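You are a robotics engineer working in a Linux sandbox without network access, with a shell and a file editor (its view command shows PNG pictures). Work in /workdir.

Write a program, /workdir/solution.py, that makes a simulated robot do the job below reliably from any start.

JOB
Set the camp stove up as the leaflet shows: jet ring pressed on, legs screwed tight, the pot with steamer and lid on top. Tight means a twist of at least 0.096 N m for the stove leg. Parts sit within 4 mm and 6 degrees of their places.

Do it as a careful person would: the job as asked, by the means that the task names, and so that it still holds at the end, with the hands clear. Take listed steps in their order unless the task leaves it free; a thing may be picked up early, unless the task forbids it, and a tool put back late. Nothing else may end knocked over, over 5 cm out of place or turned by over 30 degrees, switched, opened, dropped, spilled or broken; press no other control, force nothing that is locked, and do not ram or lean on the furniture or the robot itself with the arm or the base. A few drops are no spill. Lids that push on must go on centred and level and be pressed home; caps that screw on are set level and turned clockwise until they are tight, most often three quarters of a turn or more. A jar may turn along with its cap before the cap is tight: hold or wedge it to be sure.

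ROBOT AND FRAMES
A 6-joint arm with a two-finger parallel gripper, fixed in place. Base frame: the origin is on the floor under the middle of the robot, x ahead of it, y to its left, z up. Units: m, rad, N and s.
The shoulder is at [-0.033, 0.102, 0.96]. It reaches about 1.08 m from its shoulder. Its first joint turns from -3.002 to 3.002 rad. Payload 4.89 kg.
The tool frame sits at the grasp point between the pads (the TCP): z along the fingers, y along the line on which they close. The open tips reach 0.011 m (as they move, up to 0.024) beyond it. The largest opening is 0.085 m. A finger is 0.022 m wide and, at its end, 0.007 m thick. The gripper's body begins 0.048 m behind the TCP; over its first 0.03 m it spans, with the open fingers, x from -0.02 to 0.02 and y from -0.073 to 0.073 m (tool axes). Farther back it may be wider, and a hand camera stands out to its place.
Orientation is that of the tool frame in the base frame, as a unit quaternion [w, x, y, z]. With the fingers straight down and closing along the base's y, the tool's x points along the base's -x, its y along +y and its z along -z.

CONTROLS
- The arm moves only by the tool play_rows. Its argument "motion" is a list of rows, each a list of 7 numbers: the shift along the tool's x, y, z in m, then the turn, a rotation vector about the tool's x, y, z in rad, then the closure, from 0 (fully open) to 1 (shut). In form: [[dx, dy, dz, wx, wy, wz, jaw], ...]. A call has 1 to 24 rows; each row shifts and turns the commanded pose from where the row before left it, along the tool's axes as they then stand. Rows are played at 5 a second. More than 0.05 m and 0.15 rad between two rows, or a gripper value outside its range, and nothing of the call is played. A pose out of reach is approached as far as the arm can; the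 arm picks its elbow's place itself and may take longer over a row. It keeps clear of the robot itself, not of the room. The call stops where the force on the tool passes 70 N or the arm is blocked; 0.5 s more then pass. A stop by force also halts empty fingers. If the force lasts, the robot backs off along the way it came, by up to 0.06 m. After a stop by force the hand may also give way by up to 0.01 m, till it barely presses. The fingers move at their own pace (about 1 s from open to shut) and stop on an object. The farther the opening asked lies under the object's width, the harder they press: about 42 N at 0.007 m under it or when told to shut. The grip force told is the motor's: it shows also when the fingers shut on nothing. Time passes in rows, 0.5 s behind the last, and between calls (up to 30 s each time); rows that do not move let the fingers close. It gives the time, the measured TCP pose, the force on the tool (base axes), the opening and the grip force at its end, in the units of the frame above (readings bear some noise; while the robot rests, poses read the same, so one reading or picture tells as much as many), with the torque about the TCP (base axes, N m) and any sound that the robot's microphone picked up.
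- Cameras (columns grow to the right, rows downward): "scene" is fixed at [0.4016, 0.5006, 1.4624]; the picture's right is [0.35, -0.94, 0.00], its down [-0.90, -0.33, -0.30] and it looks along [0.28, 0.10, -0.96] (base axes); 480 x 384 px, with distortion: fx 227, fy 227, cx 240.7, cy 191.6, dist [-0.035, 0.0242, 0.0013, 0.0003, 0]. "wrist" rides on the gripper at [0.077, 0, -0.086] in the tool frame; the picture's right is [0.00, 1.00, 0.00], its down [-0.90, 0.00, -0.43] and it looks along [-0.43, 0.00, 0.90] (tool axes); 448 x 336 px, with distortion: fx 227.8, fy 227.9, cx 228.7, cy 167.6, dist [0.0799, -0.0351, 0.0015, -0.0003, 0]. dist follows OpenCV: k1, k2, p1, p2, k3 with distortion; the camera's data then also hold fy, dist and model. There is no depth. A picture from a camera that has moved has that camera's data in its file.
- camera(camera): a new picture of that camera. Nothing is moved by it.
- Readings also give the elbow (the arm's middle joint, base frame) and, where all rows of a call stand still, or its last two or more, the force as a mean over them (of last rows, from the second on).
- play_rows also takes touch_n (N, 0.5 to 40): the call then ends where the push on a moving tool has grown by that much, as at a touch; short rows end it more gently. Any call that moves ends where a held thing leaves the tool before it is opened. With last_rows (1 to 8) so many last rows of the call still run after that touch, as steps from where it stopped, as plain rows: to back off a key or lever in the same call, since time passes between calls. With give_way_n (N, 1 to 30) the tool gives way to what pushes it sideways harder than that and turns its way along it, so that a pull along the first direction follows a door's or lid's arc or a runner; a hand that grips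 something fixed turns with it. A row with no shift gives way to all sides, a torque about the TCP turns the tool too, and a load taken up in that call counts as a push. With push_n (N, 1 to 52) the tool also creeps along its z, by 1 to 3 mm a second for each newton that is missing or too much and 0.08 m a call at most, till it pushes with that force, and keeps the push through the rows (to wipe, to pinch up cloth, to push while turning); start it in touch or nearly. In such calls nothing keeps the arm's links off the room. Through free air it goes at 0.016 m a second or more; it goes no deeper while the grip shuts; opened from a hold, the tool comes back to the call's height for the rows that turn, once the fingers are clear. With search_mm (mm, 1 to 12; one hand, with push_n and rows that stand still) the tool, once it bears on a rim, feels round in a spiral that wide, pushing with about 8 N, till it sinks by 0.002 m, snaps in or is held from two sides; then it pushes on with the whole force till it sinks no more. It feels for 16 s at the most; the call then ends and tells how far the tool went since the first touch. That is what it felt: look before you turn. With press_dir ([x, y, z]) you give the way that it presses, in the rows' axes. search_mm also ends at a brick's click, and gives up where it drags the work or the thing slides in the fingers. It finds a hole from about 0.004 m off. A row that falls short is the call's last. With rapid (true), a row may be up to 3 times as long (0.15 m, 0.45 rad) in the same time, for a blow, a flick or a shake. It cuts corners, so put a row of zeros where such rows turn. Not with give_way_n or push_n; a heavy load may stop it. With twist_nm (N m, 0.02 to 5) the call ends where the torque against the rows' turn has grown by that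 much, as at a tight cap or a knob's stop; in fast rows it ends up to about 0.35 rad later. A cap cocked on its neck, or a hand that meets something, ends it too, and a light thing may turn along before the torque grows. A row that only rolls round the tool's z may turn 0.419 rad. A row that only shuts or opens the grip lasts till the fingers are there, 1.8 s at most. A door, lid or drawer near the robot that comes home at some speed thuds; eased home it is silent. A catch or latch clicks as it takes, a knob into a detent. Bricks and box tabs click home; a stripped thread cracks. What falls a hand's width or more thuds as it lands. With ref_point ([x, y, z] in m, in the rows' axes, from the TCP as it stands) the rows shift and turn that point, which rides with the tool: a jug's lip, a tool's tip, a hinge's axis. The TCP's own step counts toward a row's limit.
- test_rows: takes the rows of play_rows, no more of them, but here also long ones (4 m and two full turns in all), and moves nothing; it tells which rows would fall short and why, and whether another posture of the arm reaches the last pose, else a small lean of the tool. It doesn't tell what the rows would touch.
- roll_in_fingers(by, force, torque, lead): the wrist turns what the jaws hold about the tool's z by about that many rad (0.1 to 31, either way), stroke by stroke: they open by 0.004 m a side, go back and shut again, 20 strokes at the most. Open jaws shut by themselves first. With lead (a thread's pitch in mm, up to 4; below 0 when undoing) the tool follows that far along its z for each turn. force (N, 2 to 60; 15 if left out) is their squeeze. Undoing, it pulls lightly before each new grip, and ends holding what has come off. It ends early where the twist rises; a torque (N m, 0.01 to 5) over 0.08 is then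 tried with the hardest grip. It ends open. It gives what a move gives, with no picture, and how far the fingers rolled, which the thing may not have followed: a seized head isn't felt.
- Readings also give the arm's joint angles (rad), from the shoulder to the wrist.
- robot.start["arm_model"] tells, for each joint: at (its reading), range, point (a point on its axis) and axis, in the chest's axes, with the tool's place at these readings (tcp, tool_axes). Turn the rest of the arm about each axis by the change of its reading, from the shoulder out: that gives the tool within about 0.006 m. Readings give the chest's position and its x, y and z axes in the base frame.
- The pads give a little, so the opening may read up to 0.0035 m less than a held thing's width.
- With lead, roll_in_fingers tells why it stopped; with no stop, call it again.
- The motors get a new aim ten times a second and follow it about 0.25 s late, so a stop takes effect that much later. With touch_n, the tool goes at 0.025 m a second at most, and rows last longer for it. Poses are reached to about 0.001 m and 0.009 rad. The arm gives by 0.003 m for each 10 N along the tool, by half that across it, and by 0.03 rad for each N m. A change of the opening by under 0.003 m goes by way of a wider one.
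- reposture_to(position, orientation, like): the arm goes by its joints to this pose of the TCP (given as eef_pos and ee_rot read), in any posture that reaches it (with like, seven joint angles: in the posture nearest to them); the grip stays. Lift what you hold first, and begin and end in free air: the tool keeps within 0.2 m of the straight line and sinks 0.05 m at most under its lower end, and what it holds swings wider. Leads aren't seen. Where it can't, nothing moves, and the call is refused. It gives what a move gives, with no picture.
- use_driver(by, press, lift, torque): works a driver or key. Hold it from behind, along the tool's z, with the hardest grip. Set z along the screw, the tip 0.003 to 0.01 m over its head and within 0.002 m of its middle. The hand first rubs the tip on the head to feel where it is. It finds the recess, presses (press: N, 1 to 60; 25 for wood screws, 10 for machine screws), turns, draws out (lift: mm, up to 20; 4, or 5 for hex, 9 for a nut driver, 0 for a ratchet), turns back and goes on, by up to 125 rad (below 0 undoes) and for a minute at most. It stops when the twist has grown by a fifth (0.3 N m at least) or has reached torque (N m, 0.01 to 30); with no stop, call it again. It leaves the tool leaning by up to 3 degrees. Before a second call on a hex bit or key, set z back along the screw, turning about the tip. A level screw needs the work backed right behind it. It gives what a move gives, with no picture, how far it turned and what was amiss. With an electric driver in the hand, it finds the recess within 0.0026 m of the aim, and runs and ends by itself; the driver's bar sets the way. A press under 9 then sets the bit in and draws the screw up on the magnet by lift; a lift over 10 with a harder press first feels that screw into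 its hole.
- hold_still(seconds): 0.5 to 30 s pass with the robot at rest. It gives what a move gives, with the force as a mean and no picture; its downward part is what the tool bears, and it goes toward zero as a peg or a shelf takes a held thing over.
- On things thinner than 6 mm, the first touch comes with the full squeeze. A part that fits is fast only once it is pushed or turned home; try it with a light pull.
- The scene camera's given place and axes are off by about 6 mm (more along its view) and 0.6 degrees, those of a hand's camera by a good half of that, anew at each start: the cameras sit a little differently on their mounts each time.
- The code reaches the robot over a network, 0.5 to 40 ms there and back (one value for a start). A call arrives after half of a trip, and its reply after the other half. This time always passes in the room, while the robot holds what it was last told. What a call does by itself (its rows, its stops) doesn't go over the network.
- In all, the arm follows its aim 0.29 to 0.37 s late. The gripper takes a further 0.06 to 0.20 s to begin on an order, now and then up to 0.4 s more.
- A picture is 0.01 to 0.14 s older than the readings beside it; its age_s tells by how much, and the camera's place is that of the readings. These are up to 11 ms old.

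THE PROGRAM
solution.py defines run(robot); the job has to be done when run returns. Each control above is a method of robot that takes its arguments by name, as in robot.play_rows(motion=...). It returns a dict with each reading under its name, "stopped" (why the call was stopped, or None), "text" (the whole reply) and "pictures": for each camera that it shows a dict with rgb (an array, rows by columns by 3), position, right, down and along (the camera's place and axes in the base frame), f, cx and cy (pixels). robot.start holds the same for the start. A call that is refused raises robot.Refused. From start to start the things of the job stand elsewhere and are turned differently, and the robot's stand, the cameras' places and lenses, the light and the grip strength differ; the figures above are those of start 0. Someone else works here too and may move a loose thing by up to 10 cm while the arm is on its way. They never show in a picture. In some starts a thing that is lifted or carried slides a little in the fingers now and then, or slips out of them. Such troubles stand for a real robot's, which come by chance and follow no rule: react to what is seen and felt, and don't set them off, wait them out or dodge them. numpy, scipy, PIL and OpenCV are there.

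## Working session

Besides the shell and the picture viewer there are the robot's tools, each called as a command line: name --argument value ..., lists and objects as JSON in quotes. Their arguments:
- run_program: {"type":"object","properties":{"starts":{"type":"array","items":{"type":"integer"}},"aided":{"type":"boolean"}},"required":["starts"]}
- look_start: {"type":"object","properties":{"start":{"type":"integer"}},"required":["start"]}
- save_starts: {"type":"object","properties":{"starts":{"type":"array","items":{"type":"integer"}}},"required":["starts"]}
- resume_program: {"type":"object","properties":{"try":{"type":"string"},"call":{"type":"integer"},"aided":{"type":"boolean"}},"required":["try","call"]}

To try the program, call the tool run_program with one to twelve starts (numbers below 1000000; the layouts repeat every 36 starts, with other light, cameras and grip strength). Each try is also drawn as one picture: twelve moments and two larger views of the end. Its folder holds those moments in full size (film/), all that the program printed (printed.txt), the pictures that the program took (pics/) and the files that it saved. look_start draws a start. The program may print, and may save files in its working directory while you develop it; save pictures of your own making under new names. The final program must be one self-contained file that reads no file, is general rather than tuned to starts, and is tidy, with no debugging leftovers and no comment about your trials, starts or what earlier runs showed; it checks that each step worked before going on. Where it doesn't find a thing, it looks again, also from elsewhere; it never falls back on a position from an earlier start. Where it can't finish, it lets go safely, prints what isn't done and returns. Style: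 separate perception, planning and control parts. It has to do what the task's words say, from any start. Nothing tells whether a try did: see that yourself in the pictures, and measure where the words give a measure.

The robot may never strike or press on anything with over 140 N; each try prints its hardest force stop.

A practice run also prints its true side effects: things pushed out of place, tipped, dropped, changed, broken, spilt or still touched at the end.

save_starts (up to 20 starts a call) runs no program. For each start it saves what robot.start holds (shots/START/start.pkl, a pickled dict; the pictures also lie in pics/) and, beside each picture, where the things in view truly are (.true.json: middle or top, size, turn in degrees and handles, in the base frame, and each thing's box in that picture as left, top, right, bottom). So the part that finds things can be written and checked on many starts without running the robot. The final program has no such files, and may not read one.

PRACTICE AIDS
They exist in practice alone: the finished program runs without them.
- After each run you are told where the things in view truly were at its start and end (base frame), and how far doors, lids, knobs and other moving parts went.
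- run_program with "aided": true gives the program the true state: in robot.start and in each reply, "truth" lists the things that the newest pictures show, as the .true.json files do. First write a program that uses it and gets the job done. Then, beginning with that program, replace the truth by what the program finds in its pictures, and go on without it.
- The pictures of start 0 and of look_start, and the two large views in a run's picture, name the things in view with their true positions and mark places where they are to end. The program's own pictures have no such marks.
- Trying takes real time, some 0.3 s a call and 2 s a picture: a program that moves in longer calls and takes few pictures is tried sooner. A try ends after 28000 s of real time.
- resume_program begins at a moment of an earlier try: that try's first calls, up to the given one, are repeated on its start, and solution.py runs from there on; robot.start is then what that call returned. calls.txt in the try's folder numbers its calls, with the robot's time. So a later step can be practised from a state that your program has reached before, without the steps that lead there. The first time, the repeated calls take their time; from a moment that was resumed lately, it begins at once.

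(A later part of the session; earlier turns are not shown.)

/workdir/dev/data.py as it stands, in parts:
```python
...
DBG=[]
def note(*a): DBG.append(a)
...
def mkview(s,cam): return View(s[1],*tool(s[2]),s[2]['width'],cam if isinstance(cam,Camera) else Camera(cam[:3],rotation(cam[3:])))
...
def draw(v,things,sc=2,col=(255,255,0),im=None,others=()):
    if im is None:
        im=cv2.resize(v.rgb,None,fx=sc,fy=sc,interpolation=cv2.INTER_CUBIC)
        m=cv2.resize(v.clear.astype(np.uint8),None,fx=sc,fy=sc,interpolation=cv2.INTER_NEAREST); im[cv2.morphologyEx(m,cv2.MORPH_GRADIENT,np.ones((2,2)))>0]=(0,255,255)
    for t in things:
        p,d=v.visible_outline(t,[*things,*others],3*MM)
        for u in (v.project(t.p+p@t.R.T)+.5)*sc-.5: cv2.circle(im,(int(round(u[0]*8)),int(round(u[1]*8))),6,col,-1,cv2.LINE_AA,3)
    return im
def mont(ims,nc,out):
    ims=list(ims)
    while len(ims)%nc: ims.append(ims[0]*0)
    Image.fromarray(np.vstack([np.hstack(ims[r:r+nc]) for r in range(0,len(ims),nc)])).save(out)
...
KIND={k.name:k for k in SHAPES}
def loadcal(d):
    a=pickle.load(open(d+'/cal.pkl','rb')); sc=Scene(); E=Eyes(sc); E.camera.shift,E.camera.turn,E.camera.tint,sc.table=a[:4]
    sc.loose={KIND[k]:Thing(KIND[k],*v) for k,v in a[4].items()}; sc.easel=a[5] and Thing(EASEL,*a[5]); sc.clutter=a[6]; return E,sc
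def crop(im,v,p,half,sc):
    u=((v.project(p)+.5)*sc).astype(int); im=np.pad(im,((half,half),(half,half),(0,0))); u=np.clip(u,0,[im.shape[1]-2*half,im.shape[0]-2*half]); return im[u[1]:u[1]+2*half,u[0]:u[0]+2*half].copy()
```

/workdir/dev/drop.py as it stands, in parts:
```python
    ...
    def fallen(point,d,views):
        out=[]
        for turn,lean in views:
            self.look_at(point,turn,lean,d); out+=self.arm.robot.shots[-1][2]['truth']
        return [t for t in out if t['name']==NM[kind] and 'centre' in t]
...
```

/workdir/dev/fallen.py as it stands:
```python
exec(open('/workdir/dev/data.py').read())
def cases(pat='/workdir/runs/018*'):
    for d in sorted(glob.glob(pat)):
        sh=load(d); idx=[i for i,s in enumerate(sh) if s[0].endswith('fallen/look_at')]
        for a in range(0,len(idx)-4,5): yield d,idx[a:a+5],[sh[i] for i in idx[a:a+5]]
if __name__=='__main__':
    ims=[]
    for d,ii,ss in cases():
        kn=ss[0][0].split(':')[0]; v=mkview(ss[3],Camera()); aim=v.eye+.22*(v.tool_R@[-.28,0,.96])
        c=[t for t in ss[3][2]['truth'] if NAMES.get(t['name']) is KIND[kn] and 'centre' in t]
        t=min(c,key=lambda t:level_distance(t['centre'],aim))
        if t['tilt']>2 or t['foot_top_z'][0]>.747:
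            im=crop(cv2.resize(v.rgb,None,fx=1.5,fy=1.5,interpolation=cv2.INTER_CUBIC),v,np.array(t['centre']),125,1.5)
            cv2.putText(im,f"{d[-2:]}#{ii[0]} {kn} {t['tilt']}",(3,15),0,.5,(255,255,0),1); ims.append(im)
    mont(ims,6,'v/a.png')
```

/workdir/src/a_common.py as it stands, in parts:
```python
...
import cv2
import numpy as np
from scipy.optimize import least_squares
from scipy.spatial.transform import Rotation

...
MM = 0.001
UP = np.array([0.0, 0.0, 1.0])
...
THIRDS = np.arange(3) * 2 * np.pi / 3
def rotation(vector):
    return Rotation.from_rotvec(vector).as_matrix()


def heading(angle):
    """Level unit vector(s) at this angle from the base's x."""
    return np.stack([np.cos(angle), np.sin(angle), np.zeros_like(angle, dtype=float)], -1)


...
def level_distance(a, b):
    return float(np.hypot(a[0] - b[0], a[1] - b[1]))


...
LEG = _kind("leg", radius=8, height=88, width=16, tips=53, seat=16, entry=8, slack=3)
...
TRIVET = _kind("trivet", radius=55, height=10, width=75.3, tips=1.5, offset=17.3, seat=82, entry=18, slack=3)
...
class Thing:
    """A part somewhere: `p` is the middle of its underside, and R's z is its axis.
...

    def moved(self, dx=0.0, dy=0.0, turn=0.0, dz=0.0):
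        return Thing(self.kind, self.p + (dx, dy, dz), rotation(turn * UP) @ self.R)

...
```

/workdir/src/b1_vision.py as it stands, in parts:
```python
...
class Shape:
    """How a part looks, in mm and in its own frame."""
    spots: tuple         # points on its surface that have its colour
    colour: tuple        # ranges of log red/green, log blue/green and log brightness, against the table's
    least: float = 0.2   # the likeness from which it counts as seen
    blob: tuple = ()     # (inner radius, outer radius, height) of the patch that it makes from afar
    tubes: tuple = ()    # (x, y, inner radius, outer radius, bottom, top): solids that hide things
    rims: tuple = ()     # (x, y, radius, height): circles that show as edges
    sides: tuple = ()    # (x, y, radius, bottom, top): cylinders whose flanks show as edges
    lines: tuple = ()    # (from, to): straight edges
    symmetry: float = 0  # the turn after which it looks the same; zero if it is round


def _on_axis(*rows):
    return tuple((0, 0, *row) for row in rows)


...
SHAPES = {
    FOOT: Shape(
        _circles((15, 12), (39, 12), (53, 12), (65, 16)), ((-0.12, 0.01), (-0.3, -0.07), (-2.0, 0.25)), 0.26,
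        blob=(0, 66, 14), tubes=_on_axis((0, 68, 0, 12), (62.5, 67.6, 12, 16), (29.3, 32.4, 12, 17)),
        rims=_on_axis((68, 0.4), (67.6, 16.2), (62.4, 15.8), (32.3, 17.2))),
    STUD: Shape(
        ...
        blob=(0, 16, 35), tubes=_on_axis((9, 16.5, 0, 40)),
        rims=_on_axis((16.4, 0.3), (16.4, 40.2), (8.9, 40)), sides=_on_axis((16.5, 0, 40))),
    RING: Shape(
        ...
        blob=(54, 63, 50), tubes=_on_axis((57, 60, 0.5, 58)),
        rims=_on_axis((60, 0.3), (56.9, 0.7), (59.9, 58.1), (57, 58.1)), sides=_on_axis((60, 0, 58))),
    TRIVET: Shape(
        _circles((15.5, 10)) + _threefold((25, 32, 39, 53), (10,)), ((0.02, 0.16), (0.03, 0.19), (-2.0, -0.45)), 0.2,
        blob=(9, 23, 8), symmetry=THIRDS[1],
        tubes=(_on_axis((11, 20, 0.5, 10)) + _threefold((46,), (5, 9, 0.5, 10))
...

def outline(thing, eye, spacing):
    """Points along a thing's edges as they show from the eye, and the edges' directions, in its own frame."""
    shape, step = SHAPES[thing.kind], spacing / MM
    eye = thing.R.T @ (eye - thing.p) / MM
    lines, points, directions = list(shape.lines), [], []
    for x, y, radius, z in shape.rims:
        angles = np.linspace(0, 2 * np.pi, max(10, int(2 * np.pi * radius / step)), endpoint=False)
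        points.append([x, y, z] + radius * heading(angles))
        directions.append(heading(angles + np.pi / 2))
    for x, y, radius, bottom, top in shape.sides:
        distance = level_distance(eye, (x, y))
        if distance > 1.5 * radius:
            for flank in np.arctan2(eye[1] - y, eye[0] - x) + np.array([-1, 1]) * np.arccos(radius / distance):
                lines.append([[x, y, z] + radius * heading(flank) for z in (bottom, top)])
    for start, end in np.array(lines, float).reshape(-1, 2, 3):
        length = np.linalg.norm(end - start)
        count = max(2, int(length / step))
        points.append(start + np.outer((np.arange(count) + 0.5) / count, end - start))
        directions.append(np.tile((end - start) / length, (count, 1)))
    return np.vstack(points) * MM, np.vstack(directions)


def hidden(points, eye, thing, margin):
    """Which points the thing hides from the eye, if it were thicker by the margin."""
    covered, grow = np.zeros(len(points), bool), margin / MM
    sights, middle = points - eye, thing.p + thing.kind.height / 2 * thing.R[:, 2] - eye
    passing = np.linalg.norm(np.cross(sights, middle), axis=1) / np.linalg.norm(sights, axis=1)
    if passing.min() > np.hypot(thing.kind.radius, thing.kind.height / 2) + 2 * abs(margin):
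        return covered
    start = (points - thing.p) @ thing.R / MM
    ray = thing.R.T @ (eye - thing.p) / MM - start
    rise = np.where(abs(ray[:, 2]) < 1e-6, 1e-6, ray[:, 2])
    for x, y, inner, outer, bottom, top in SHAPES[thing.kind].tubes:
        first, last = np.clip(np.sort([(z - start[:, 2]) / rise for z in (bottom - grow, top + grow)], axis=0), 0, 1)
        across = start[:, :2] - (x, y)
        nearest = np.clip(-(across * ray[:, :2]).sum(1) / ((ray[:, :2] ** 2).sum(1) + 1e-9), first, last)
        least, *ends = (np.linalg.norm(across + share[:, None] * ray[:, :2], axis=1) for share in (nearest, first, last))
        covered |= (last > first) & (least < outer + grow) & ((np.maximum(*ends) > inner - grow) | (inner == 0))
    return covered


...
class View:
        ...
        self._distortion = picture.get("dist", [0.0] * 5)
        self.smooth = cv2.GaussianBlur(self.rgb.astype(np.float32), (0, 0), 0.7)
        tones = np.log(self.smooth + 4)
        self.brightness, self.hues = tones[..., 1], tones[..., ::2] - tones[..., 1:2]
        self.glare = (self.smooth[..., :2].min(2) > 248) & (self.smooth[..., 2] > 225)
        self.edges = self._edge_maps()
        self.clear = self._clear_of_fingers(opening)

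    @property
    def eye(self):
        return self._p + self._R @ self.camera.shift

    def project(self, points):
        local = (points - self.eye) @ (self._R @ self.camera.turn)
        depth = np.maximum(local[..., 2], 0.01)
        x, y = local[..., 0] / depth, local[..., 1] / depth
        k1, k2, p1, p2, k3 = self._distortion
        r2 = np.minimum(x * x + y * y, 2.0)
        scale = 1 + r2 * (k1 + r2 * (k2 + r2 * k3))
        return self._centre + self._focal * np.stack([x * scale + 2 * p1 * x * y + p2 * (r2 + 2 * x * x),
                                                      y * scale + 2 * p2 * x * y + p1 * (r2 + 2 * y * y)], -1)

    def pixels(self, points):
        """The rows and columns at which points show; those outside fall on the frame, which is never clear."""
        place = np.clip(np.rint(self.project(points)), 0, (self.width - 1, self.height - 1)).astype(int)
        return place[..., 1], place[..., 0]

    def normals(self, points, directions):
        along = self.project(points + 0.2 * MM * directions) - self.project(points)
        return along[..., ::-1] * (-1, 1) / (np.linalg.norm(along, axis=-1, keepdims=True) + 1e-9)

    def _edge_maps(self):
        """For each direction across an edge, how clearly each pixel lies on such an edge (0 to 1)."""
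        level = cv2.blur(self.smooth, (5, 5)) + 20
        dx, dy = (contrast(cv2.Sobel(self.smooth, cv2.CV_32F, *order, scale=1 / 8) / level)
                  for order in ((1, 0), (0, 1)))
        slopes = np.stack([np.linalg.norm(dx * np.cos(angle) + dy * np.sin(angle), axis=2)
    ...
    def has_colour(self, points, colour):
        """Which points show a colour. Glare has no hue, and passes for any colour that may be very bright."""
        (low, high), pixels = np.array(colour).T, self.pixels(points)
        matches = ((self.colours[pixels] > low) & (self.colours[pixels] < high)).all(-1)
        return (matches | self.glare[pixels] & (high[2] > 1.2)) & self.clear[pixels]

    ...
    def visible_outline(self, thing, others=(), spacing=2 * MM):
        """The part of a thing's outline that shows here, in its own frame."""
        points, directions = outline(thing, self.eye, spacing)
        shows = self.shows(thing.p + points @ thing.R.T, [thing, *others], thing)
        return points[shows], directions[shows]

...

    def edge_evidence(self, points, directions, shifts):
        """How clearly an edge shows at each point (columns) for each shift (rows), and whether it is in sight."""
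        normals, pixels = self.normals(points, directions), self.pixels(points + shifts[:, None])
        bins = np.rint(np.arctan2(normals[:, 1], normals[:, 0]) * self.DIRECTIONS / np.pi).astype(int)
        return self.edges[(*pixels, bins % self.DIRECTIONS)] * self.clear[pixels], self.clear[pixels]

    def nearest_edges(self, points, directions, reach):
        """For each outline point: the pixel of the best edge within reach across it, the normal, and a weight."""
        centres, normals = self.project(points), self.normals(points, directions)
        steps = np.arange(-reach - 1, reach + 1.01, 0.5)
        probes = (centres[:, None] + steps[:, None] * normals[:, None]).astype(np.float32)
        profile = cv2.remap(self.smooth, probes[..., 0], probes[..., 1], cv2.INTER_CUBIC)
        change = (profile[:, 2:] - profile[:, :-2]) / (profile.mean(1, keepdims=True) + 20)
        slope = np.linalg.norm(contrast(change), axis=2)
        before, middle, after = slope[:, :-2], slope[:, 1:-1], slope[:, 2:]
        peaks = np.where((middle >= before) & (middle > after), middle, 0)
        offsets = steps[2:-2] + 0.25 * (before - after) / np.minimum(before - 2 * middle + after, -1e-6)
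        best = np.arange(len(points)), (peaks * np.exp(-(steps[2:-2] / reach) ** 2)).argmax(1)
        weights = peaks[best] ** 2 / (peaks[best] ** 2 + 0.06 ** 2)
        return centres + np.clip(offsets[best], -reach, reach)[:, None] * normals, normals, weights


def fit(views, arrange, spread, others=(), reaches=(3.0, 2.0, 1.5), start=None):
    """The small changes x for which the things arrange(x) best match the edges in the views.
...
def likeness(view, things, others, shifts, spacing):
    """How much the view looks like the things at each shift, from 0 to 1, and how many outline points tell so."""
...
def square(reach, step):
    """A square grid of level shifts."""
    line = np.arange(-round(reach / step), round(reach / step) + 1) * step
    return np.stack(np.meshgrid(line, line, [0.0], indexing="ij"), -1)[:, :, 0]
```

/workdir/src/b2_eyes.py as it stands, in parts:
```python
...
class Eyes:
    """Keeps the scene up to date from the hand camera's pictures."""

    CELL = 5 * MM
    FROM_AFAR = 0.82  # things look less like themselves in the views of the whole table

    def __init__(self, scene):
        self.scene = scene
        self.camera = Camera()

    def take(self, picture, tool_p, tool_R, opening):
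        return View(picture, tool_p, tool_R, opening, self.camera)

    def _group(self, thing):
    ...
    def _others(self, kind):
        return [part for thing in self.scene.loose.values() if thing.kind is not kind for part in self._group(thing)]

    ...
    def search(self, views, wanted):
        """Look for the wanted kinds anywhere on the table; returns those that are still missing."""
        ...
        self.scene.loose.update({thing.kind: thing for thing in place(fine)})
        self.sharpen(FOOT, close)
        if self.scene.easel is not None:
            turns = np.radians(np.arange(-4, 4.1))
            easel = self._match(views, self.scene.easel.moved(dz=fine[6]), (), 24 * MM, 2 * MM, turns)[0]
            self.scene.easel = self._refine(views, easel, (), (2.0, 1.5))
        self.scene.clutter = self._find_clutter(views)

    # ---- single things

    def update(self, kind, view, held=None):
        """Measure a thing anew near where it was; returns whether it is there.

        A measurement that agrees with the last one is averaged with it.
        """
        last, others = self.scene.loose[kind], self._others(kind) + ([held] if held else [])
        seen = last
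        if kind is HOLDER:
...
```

View /workdir/v/a.png

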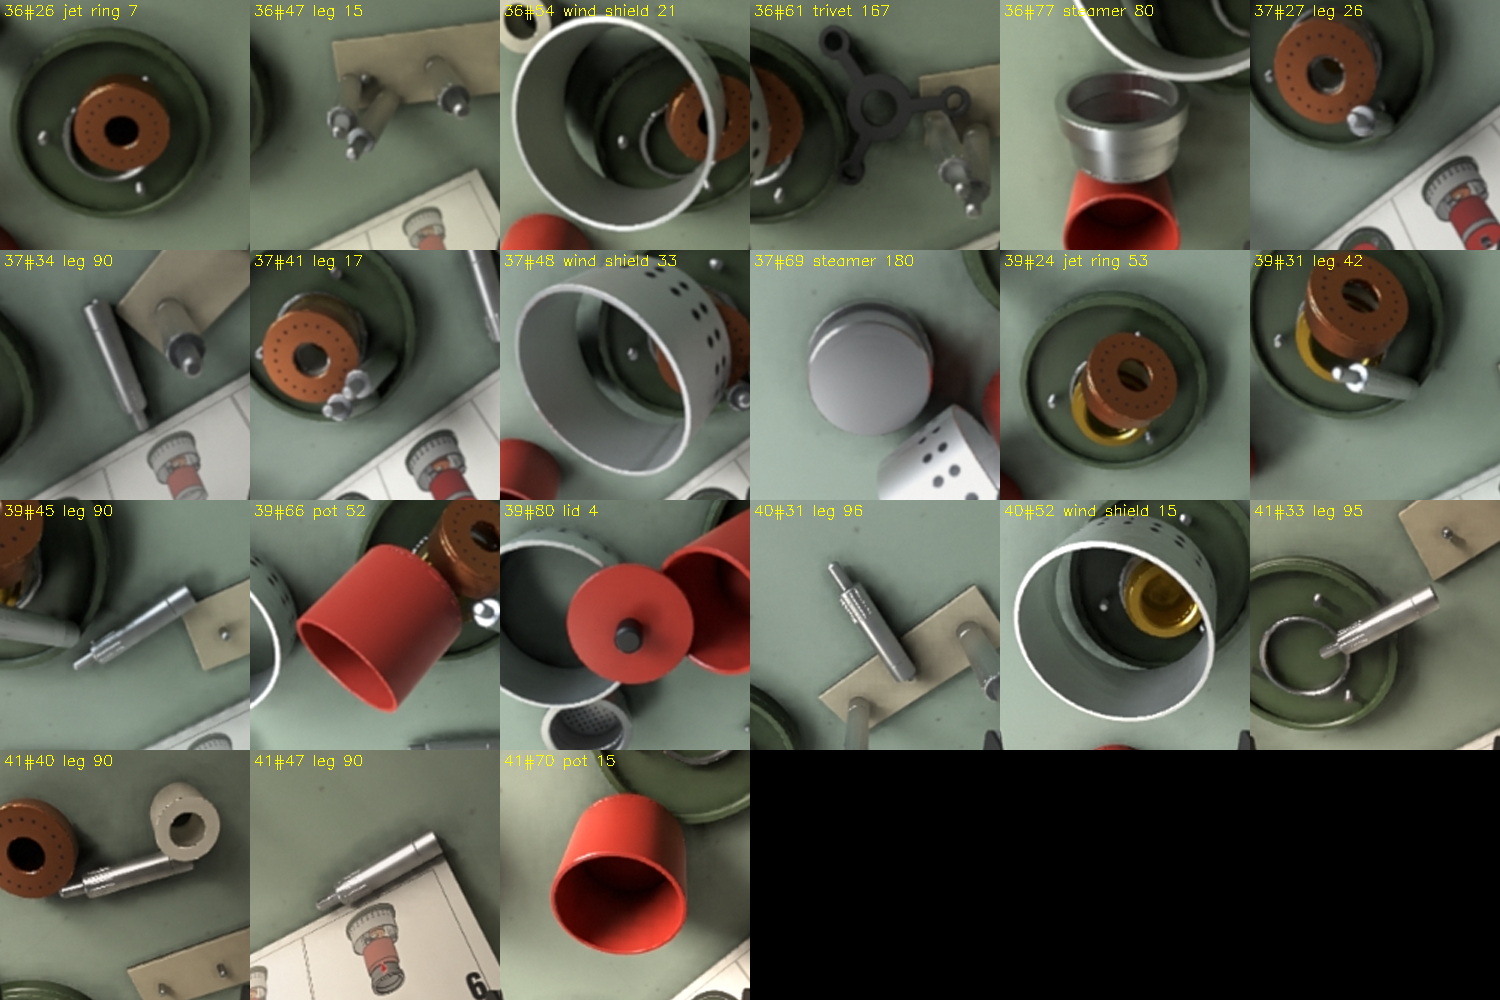

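```bash
cd /workdir; python3 dev/t_surv.py 'runs/018*' | cut -c1-10,78- ; python3 - <<'E'
s=open('/workdir/src/a_common.py').read()
s=s.replace('''    def moved(self, dx=0.0''','''    @property
    def middle(self):
        return self.p + self.kind.height / 2 * self.R[:, 2]

    @property
    def bottom(self):
        return self.middle[2] - self._half_height()

    @property
    def top(self):
        return self.middle[2] + self._half_height()

    def _half_height(self):
        return self.kind.height / 2 * abs(np.cos(self.tilt)) + self.kind.radius * np.sin(self.tilt)

    def nudged(self, shift, turn):
        """The thing shifted, and turned about its middle by a rotation vector."""
        R = rotation(turn) @ self.R
        return Thing(self.kind, self.middle + shift - self.kind.height / 2 * R[:, 2], R)

    def moved(self, dx=0.0''')
open('/workdir/src/a_common.py','w').write(s)

s=open('/workdir/src/b1_vision.py').read()
s=s.replace("sights, middle = points - eye, thing.p + thing.kind.height / 2 * thing.R[:, 2] - eye","sights, middle = points - eye, thing.middle - eye")
s=s.replace('''    symmetry: float = 0  # the turn after which it looks the same; zero if it is round
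''','''    symmetry: float = 0  # the turn after which it looks the same; zero if it is round
    tilts: float = 180   # degrees of tilt that cover the ways in which it may lie
''')
s=s.replace("sides=_on_axis((16.5, 0, 40))),","sides=_on_axis((16.5, 0, 40)), tilts=90),").replace("sides=_on_axis((60, 0, 58))),","sides=_on_axis((60, 0, 58)), tilts=90),").replace("blob=(9, 23, 8), symmetry=THIRDS[1],","blob=(9, 23, 8), symmetry=THIRDS[1], tilts=68,")
s=s.replace('''def outline(thing, eye, spacing):''','''def attitudes(kind, step=np.pi / 16):
    """Rotations, about a step apart, for all the ways in which a part may lie."""
    shape = SHAPES[kind]
    return [rotation(tilt * heading(azimuth)) @ rotation(spin * UP)
            for tilt in np.arange(0, np.radians(shape.tilts) + step / 2, step)
            for azimuth in np.linspace(0, 2 * np.pi, max(1, round(2 * np.pi * np.sin(tilt) / step)), endpoint=False)
            for spin in np.arange(0, shape.symmetry or step, step)]


def outline(thing, eye, spacing):''')
old=s[s.index("    def edge_evidence"):s.index("    def nearest_edges")]
new='''    def edge_layers(self, points, directions):
        """Which of the edge maps suits each outline point."""
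        normals = self.normals(points, directions)
        return np.rint(np.arctan2(normals[:, 1], normals[:, 0]) * self.DIRECTIONS / np.pi).astype(int) % self.DIRECTIONS

    def edge_evidence(self, points, directions, shifts):
        """How clearly an edge shows at each point (columns) for each shift (rows), and whether it is in sight."""
        pixels = self.pixels(points + shifts[:, None])
        return self.edges[(*pixels, self.edge_layers(points, directions))] * self.clear[pixels], self.clear[pixels]

    def unexplained_edges(self, known):
        """The edge maps without the outlines of known things, widened to suit a coarse search."""
        explained = np.zeros(self.edges.shape, np.uint8)
        for thing in known:
            points, directions = self.visible_outline(thing, known, MM)
            points, directions = thing.p + points @ thing.R.T, directions @ thing.R.T
            for neighbour in (-1, 0, 1):
                explained[(*self.pixels(points), (self.edge_layers(points, directions) + neighbour) % self.DIRECTIONS)] = 1
        edges = self.edges * (self.clear[..., None] > cv2.dilate(explained, np.ones((5, 5))))
        edges = cv2.dilate(edges, np.ones((5, 5)))
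        return np.maximum(edges - 0.5 * np.roll(edges, self.DIRECTIONS // 2, 2), 0)

'''
s=s.replace(old,new)
open('/workdir/src/b1_vision.py','w').write(s)

s=open('/workdir/src/b2_eyes.py').read()
s=s.replace('''    # ---- single things
''','''    # ---- parts that have fallen

    def _rough_poses(self, kind, views, maps, corner, layers):
        """(score, thing) for each attitude's best place in a block of cells that begins at the corner."""
        shape, side = SHAPES[kind], self.BLOCK
        rim = int(np.hypot(kind.radius, kind.height / 2) / self.CELL) + 2
        sizes = (side + 2 * rim, side + 2 * rim, layers + 2 * rim)
        cells = corner + (np.moveaxis(np.indices(sizes), 0, -1) - rim) * self.CELL
        block = cells[rim:-rim, rim:-rim, rim:-rim]
        volumes = [np.dstack([edges, np.zeros(view.clear.shape, np.float32)])[view.pixels(cells)]
                   for view, edges in zip(views, maps)]
        for view, volume in zip(views, volumes):
            volume[..., -1] = view.has_colour(cells, shape.colour)
        windows = [sliding_window_view(np.ascontiguousarray(np.moveaxis(255 * volume, -1, 0), np.uint8),
                                       block.shape[:3], (1, 2, 3)) for volume in volumes]
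        for R in attitudes(kind):
            thing = Thing(kind, block[side // 2, side // 2, layers // 3] - kind.height / 2 * R[:, 2], R)

            def mean(window, layer, points):
                i, j, k = np.rint((points - thing.middle) / self.CELL).astype(int).T + rim
                return window[layer, i, j, k].sum(0, dtype=np.uint16) / np.float32(255 * max(len(points), 1))

            score = 0.0
            for view, window in zip(views, windows):
                points, directions = outline(thing, view.eye, 5 * MM + kind.radius / 6)
                points, directions = thing.p + points @ R.T, directions @ R.T
                spots = thing.p + MM * np.array(shape.spots)[::2] @ R.T
                shows = ~hidden(np.vstack([points, spots]), view.eye, thing, -0.3 * MM)
                points, directions, spots = points[shows[:len(points)]], directions[shows[:len(points)]], spots[shows[len(points):]]
                score = score + mean(window, view.edge_layers(points, directions), points) * np.sqrt(
                    0.1 + mean(window, -1, spots))
            gap = block[0, 0, :, 2] - (thing.middle[2] - thing.bottom) - self.scene.table
            score = score / max(len(views), 2) * np.select([gap < -8 * MM, gap < 4 * MM], [0.0, 1.1], 1.0)
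            best = np.unravel_index(score.argmax(), score.shape)
            yield float(score[best]), thing.nudged(block[best] - thing.middle, np.zeros(3))

    def _fit_freely(self, views, thing, known):
        """(likeness, thing) after fitting both its place and its attitude."""
        def arrange(x):
            return [thing.nudged(x[:3], thing.R @ x[3:])]

        spread = [5 * MM] * 3 + [0.12, 0.12, 0.1 if SHAPES[thing.kind].symmetry else 1e-6]
        fitted, = arrange(fit(views, arrange, spread, known, (4.0, 3.0, 2.0, 1.5)))
        scores, seen = np.array([likeness(view, [fitted], known, np.zeros((1, 3)), 2 * MM) for view in views])[..., 0].T
        shares = np.minimum(seen / 60, 1)
        return float(scores @ shares / max(shares.sum(), 2)), fitted

    def search_fallen(self, kind, views, near, reach):
        """A part that lies in any attitude within reach of a spot, on the table or on other things; or None."""
        known = self._others(kind)
        maps = [view.unexplained_edges(known + [self.scene.easel] * bool(self.scene.easel)) for view in views]
        width, rough = self.BLOCK * self.CELL, []
        for middle in (np.array([*near[:2], self.scene.table]) + square(reach, width)).reshape(-1, 3):
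            showing = [i for i, view in enumerate(views) if view.clear[view.pixels(middle + square(width / 3, width / 3))].any()]
            tops = [thing.top for thing in known if level_distance(thing.p, middle) < width + thing.kind.radius]
            layers = int((max(tops, default=middle[2]) - middle[2] + max(kind.radius, kind.height / 2)) / self.CELL) + 2
            if len(showing) > 1:
                rough += self._rough_poses(kind, [views[i] for i in showing], [maps[i] for i in showing],
                                           middle - (width / 2, width / 2, 0), layers)
        rough.sort(key=lambda pair: -pair[0])
        distinct = []
        for _, thing in rough:
            if len(distinct) < 14 and all(np.linalg.norm(thing.middle - other.middle) > 20 * MM
                                          or thing.R[:, 2] @ other.R[:, 2] < 0.95 for other in distinct):
                distinct.append(thing)
        fits = [(score, thing) for score, thing in (self._fit_freely(views, thing, known) for thing in distinct)
                if all(np.linalg.norm(thing.middle - other.middle) > 10 * MM for other in known if other.kind is kind)]
        note("fallen", kind.name, np.array([[100 * a, *(1000 * b.middle), np.degrees(b.tilt)] for a, b in fits]), rough[0][0])
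        score, thing = max(fits, key=lambda pair: pair[0], default=(0.0, None))
        return thing if score > self.FROM_AFAR * SHAPES[kind].least else None

    # ---- single things
''')
s=s.replace('''    CELL = 5 * MM
''','''    CELL = 5 * MM
    BLOCK = 22        # cells along the side of a block within which a thing looks much the same
''')
open('/workdir/src/b2_eyes.py','w').write(s)
s=open('/workdir/src/a_common.py').read()
s=s.replace("import numpy as np\n","import numpy as np\nfrom numpy.lib.stride_tricks import sliding_window_view\n")
open('/workdir/src/a_common.py','w').write(s)
E
cat > dev/t_fall.py <<'E'
exec(open('/workdir/dev/fallen.py').read().split("if __name__")[0])
import time
from multiprocessing import Pool
def one(c):
    d,ii,ss=c; E,sc=loadcal(d); kind=KIND[ss[0][0].split(':')[0]]; st=ss[0][2]['state']
    sc.loose={KIND[k]:Thing(KIND[k],p,R) for k,(p,R) in st['loose'].items()}; sc.pegs=st['pegs']; sc.fitted=[Thing(KIND[k],p) for k,p in st['fitted']]
    vs=[mkview(s,E.camera) for s in ss]; aim=lambda v,r:v.eye+r*(v.tool_R@[-.28,0,.96])
    T=[t for s in ss for t in s[2]['truth'] if NAMES.get(t['name']) is kind and 'centre' in t]
    t=min(T,key=lambda t:level_distance(t['centre'],aim(vs[3],.22))); C=np.array(t['centre'])
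    DBG.clear(); t0=time.time(); a=E.search_fallen(kind,vs[:3],aim(vs[0],.34),.11); t1=time.time(); F=DBG[-1][2]
    dist=np.linalg.norm(F[:,1:4]-C*1000,axis=1); lim=10+12*(kind is TRIVET); good=(dist<lim)&(abs(F[:,4]-t['tilt'])<12)
    other=np.array([min(np.linalg.norm(f[1:4]-np.array(u['centre'])*1000) for u in T) for f in F])>20+12*(kind is TRIVET)
    b=E.search_fallen(kind,vs,C+[.005,-.005,0],0); G=DBG[-1][2]; G=G[np.argsort(-G[:,0])]
    out=f"{d[-2:]}#{ii[0]} {kind.name[:7]} tilt {t['tilt']} far {F[good,0].max(initial=0):.0f}/{F[other,0].max(initial=0):.0f} {t1-t0:.0f}s close {G[0,0]:.0f}/{G[np.linalg.norm(G[:,1:]-G[0,1:],axis=1)>15,0].max(initial=0):.0f} err {np.round(G[0,1:]-[*C*1000,t['tilt']]).astype(int)}"
    im=crop(draw(vs[3],[b] if b else [],1.5,others=E._others(kind)),vs[3],C,100,1.5); cv2.putText(im,f"{d[-2:]}#{ii[0]}",(3,15),0,.5,(255,255,0),1)
    return out,im
if __name__=='__main__':
    sel=sys.argv[1:]; ims=[]
    cs=[c for c in cases() if not sel or f"{c[0][-2:]}#{c[1][0]}" in sel or c[2][0][0].split(':')[0] in sel]
    for o,im in Pool(2).imap(one,cs): print(o,flush=True); ims.append(im)
    mont(ims,8,'v/a.png')
E
time python3 dev/t_fall.py 37#34 39#66 36#54 39#31
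```

```text
8_start36 err 0.9 foot 0.8 yaw [ 0.3  0.  -0.1] table -0.2 easel [ 1. -1.] 0 cl 642
8_start37 err 1.0 foot 0.9 yaw [ 0.3 -0.2  0.7] table 0.1 easel [2. 3.] 0 cl 510
8_start38 err 1.2 foot 0.9 yaw [-0.5  0.4 -0.4] table -0.2 easel [ 2. -1.] -0 cl 266
8_start39  err 0.9 foot 0.9 yaw [-0.6  0.3  0.2] table -0.1 easel [ 3. -2.] -0 cl 600
8_start40 rr 0.8 foot 0.8 yaw [-0.   0.4  0.4] table -0.0 easel [1. 0.] 0 cl 340
8_start41 rr 1.3 foot 0.3 yaw [-0.1  0.3 -0.2] table -1.0 easel [ 1. -0.] 0 cl 245
36#54 wind sh tilt 21 far 46/0 5s close 48/24 err [0 0 0 0]
37#34 leg tilt 90 far 37/33 7s close 38/27 err [ 0  1 -2 -4]
39#31 leg tilt 42 far 49/27 7s close 36/24 err [  6  10 -12   0]
39#66 pot tilt 52 far 58/36 7s close 56/55 err [0 1 0 0]
real	0m19.981s
user	0m36.110s
sys	0m0.184s
```

```bash
cd /workdir; time python3 dev/t_fall.py
```

```text
36#12 burner tilt 0 far 52/0 8s close 52/42 err [0 0 0 1]
36#19 wick tu tilt 0 far 61/0 3s close 59/30 err [0 0 0 0]
36#26 jet rin tilt 7 far 56/0 6s close 57/42 err [0 0 0 1]
36#33 leg tilt 0 far 23/31 8s close 25/21 err [ 0  5 -2 12]
36#40 leg tilt 0 far 32/26 8s close 32/25 err [0 0 0 0]
36#47 leg tilt 15 far 0/29 8s close 33/27 err [ -7 -19  -3 -15]
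36#54 wind sh tilt 21 far 46/0 5s close 48/24 err [0 0 0 0]
36#61 trivet tilt 167 far 0/0 87s close 38/19 err [ -10    2   -4 -154]
36#70 pot tilt 0 far 63/0 7s close 64/61 err [0 0 0 0]
36#77 steamer tilt 80 far 29/15 8s close 31/16 err [0 0 0 1]
36#84 lid tilt 0 far 71/33 6s close 70/29 err [1 0 0 1]
37#27 leg tilt 26 far 0/32 8s close 38/23 err [1 0 0 0]
37#34 leg tilt 90 far 37/33 7s close 38/27 err [ 0  1 -2 -4]
37#41 leg tilt 17 far 0/35 7s close 25/21 err [ 20 -10  -7   5]
37#48 wind sh tilt 33 far 48/23 6s close 51/18 err [0 0 0 0]
37#55 trivet tilt 0 far 41/16 80s close 42/24 err [ 8 -9 -1  1]
37#62 pot tilt 1 far 45/0 7s close 45/39 err [ 0  0 -1  1]
37#69 steamer tilt 180 far 0/22 8s close 25/20 err [  -1    0    5 -169]
37#76 lid tilt 0 far 70/30 6s close 70/33 err [1 0 0 1]
38#27 leg tilt 0 far 28/27 7s close 33/22 err [ 1  0 -1  0]
38#34 leg tilt 0 far 20/29 7s close 33/24 err [ 1  0 -1  0]
38#41 leg tilt 0 far 28/25 7s close 31/22 err [ 0  0 -1  0]
38#48 wind sh tilt 0 far 44/14 5s close 47/19 err [0 0 0 0]
38#55 trivet tilt 0 far 39/15 83s close 39/23 err [12  1 -1  2]
38#62 pot tilt 0 far 61/0 7s close 61/55 err [0 0 0 0]
38#69 steamer tilt 0 far 49/25 7s close 50/37 err [ 1 -1 -1  2]
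38#76 lid tilt 0 far 68/37 6s close 69/30 err [ 1  0 -1  1]
39#17 wick tu tilt 0 far 60/0 4s close 60/31 err [ 0  1 -1  0]
39#24 jet rin tilt 53 far 51/38 6s close 52/43 err [ 0  1 -1  0]
39#31 leg tilt 42 far 49/27 8s close 36/24 err [  6  10 -12   0]
39#38 leg tilt 0 far 36/29 7s close 36/24 err [ 1  0 -2  0]
39#45 leg tilt 90 far 0/30 7s close 51/29 err [-11 -60  42 -49]
39#52 wind sh tilt 0 far 43/13 5s close 45/20 err [ 0  0 -1  0]
39#59 trivet tilt 0 far 43/13 88s close 44/32 err [ -4 -11  -1   1]
39#66 pot tilt 52 far 58/36 8s close 56/55 err [0 1 0 0]
39#73 steamer tilt 0 far 46/0 8s close 46/33 err [1 0 0 1]
39#80 lid tilt 4 far 61/27 5s close 63/26 err [1 1 0 1]
40#17 wick tu tilt 0 far 59/0 3s close 59/37 err [ 0 -1  0  0]
40#24 jet rin tilt 0 far 70/0 6s close 69/51 err [ 0  0 -1  2]
40#31 leg tilt 96 far 32/28 8s close 32/29 err [-2  0  7  6]
40#38 leg tilt 0 far 29/27 8s close 33/24 err [ 0  0 -1  0]
40#45 leg tilt 0 far 0/29 8s close 31/28 err [ 0 -1 -1  0]
40#52 wind sh tilt 15 far 48/24 6s close 50/23 err [ 0  0 -1  0]
40#59 trivet tilt 0 far 43/13 84s close 44/22 err [11 -2 -1  0]
40#66 pot tilt 0 far 63/0 7s close 65/62 err [ 0 -1 -1  0]
40#73 steamer tilt 0 far 41/21 8s close 43/31 err [ 0 -1  0  1]
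40#80 lid tilt 0 far 73/33 6s close 72/34 err [ 0 -1 -1  1]
41#12 burner tilt 0 far 51/0 8s close 51/51 err [  0  -1  -8 179]
41#19 wick tu tilt 0 far 58/0 3s close 58/39 err [ 0 -1 -1  0]
41#26 jet rin tilt 0 far 63/0 5s close 63/46 err [ 0 -1 -1  1]
41#33 leg tilt 95 far 0/24 7s close 37/32 err [0 0 0 1]
41#40 leg tilt 90 far 50/35 7s close 47/32 err [-1  0  0  0]
41#47 leg tilt 90 far 37/38 7s close 33/31 err [ 4  5 -3  2]
41#56 wind sh tilt 0 far 47/22 4s close 48/19 err [ 0 -1 -1  0]
41#63 trivet tilt 0 far 37/11 81s close 37/21 err [-10   5  -1   1]
41#70 pot tilt 15 far 61/0 8s close 62/60 err [ 0  0 -1  0]
41#77 steamer tilt 0 far 43/16 7s close 43/32 err [ 0 -1 -1  1]
41#84 lid tilt 0 far 65/38 6s close 64/27 err [ 0  0 -1  1]
real	9m26.769s
user	17m45.242s
sys	0m1.436s
```

View /workdir/v/a.png

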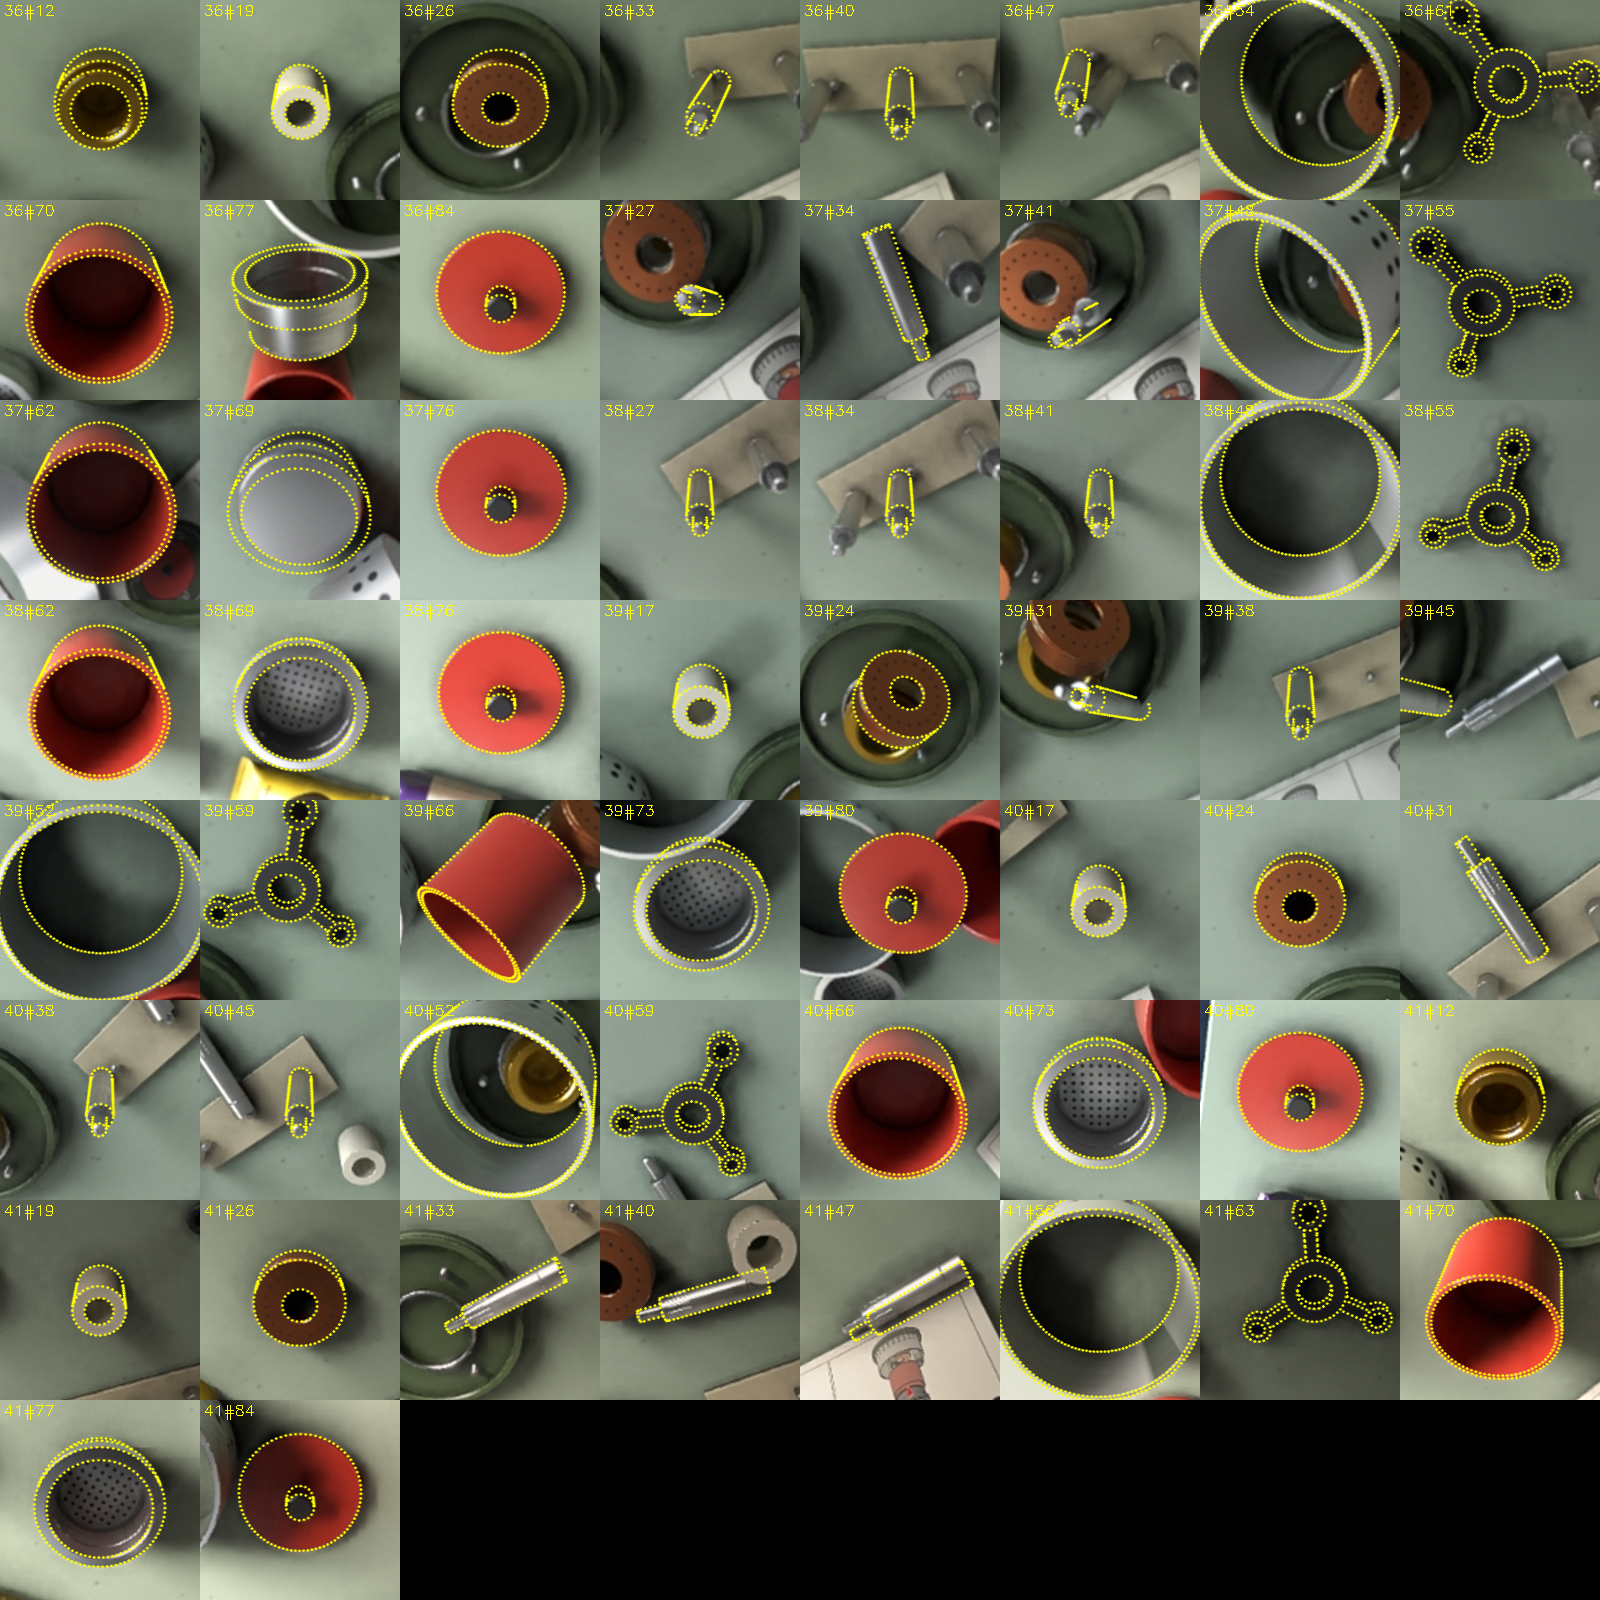

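```bash
cd /workdir; cat > dev/t_lc.py <<'E'
exec(open('/workdir/dev/fallen.py').read().split("if __name__")[0])
ims=[]
for d,ii,ss in cases():
    if not ss[0][0].startswith('leg') or f"{d[-2:]}#{ii[0]}" not in '36#33 37#34 38#41 39#45 40#31 41#33 41#40 41#47 37#27'.split(): continue
    E,sc=loadcal(d); vs=[mkview(s,E.camera) for s in ss]; aim=lambda v,r:v.eye+r*(v.tool_R@[-.28,0,.96])
    T=[t for s in ss for t in s[2]['truth'] if NAMES.get(t['name']) is LEG and 'centre' in t]
    t=min(T,key=lambda t:level_distance(t['centre'],aim(vs[3],.22))); C=np.array(t['centre']); col=[]
    for v in (vs[0],vs[3]):
        c=v.colours; m=(c[...,0]>.03)&(c[...,0]<.2)&(c[...,1]>.04)&(c[...,1]<.22)
        im=v.rgb.copy(); im2=im.copy(); im2[m]=(255,0,255); im2[v.glare]=(0,0,255)
        col+=[crop(cv2.resize(i,None,fx=1.5,fy=1.5),v,C,85,1.5) for i in (im,im2)]
    ims.append(np.vstack(col))
mont(ims,9,'v/a.png')
E
python3 dev/t_lc.py
```

```text
(no output)
```

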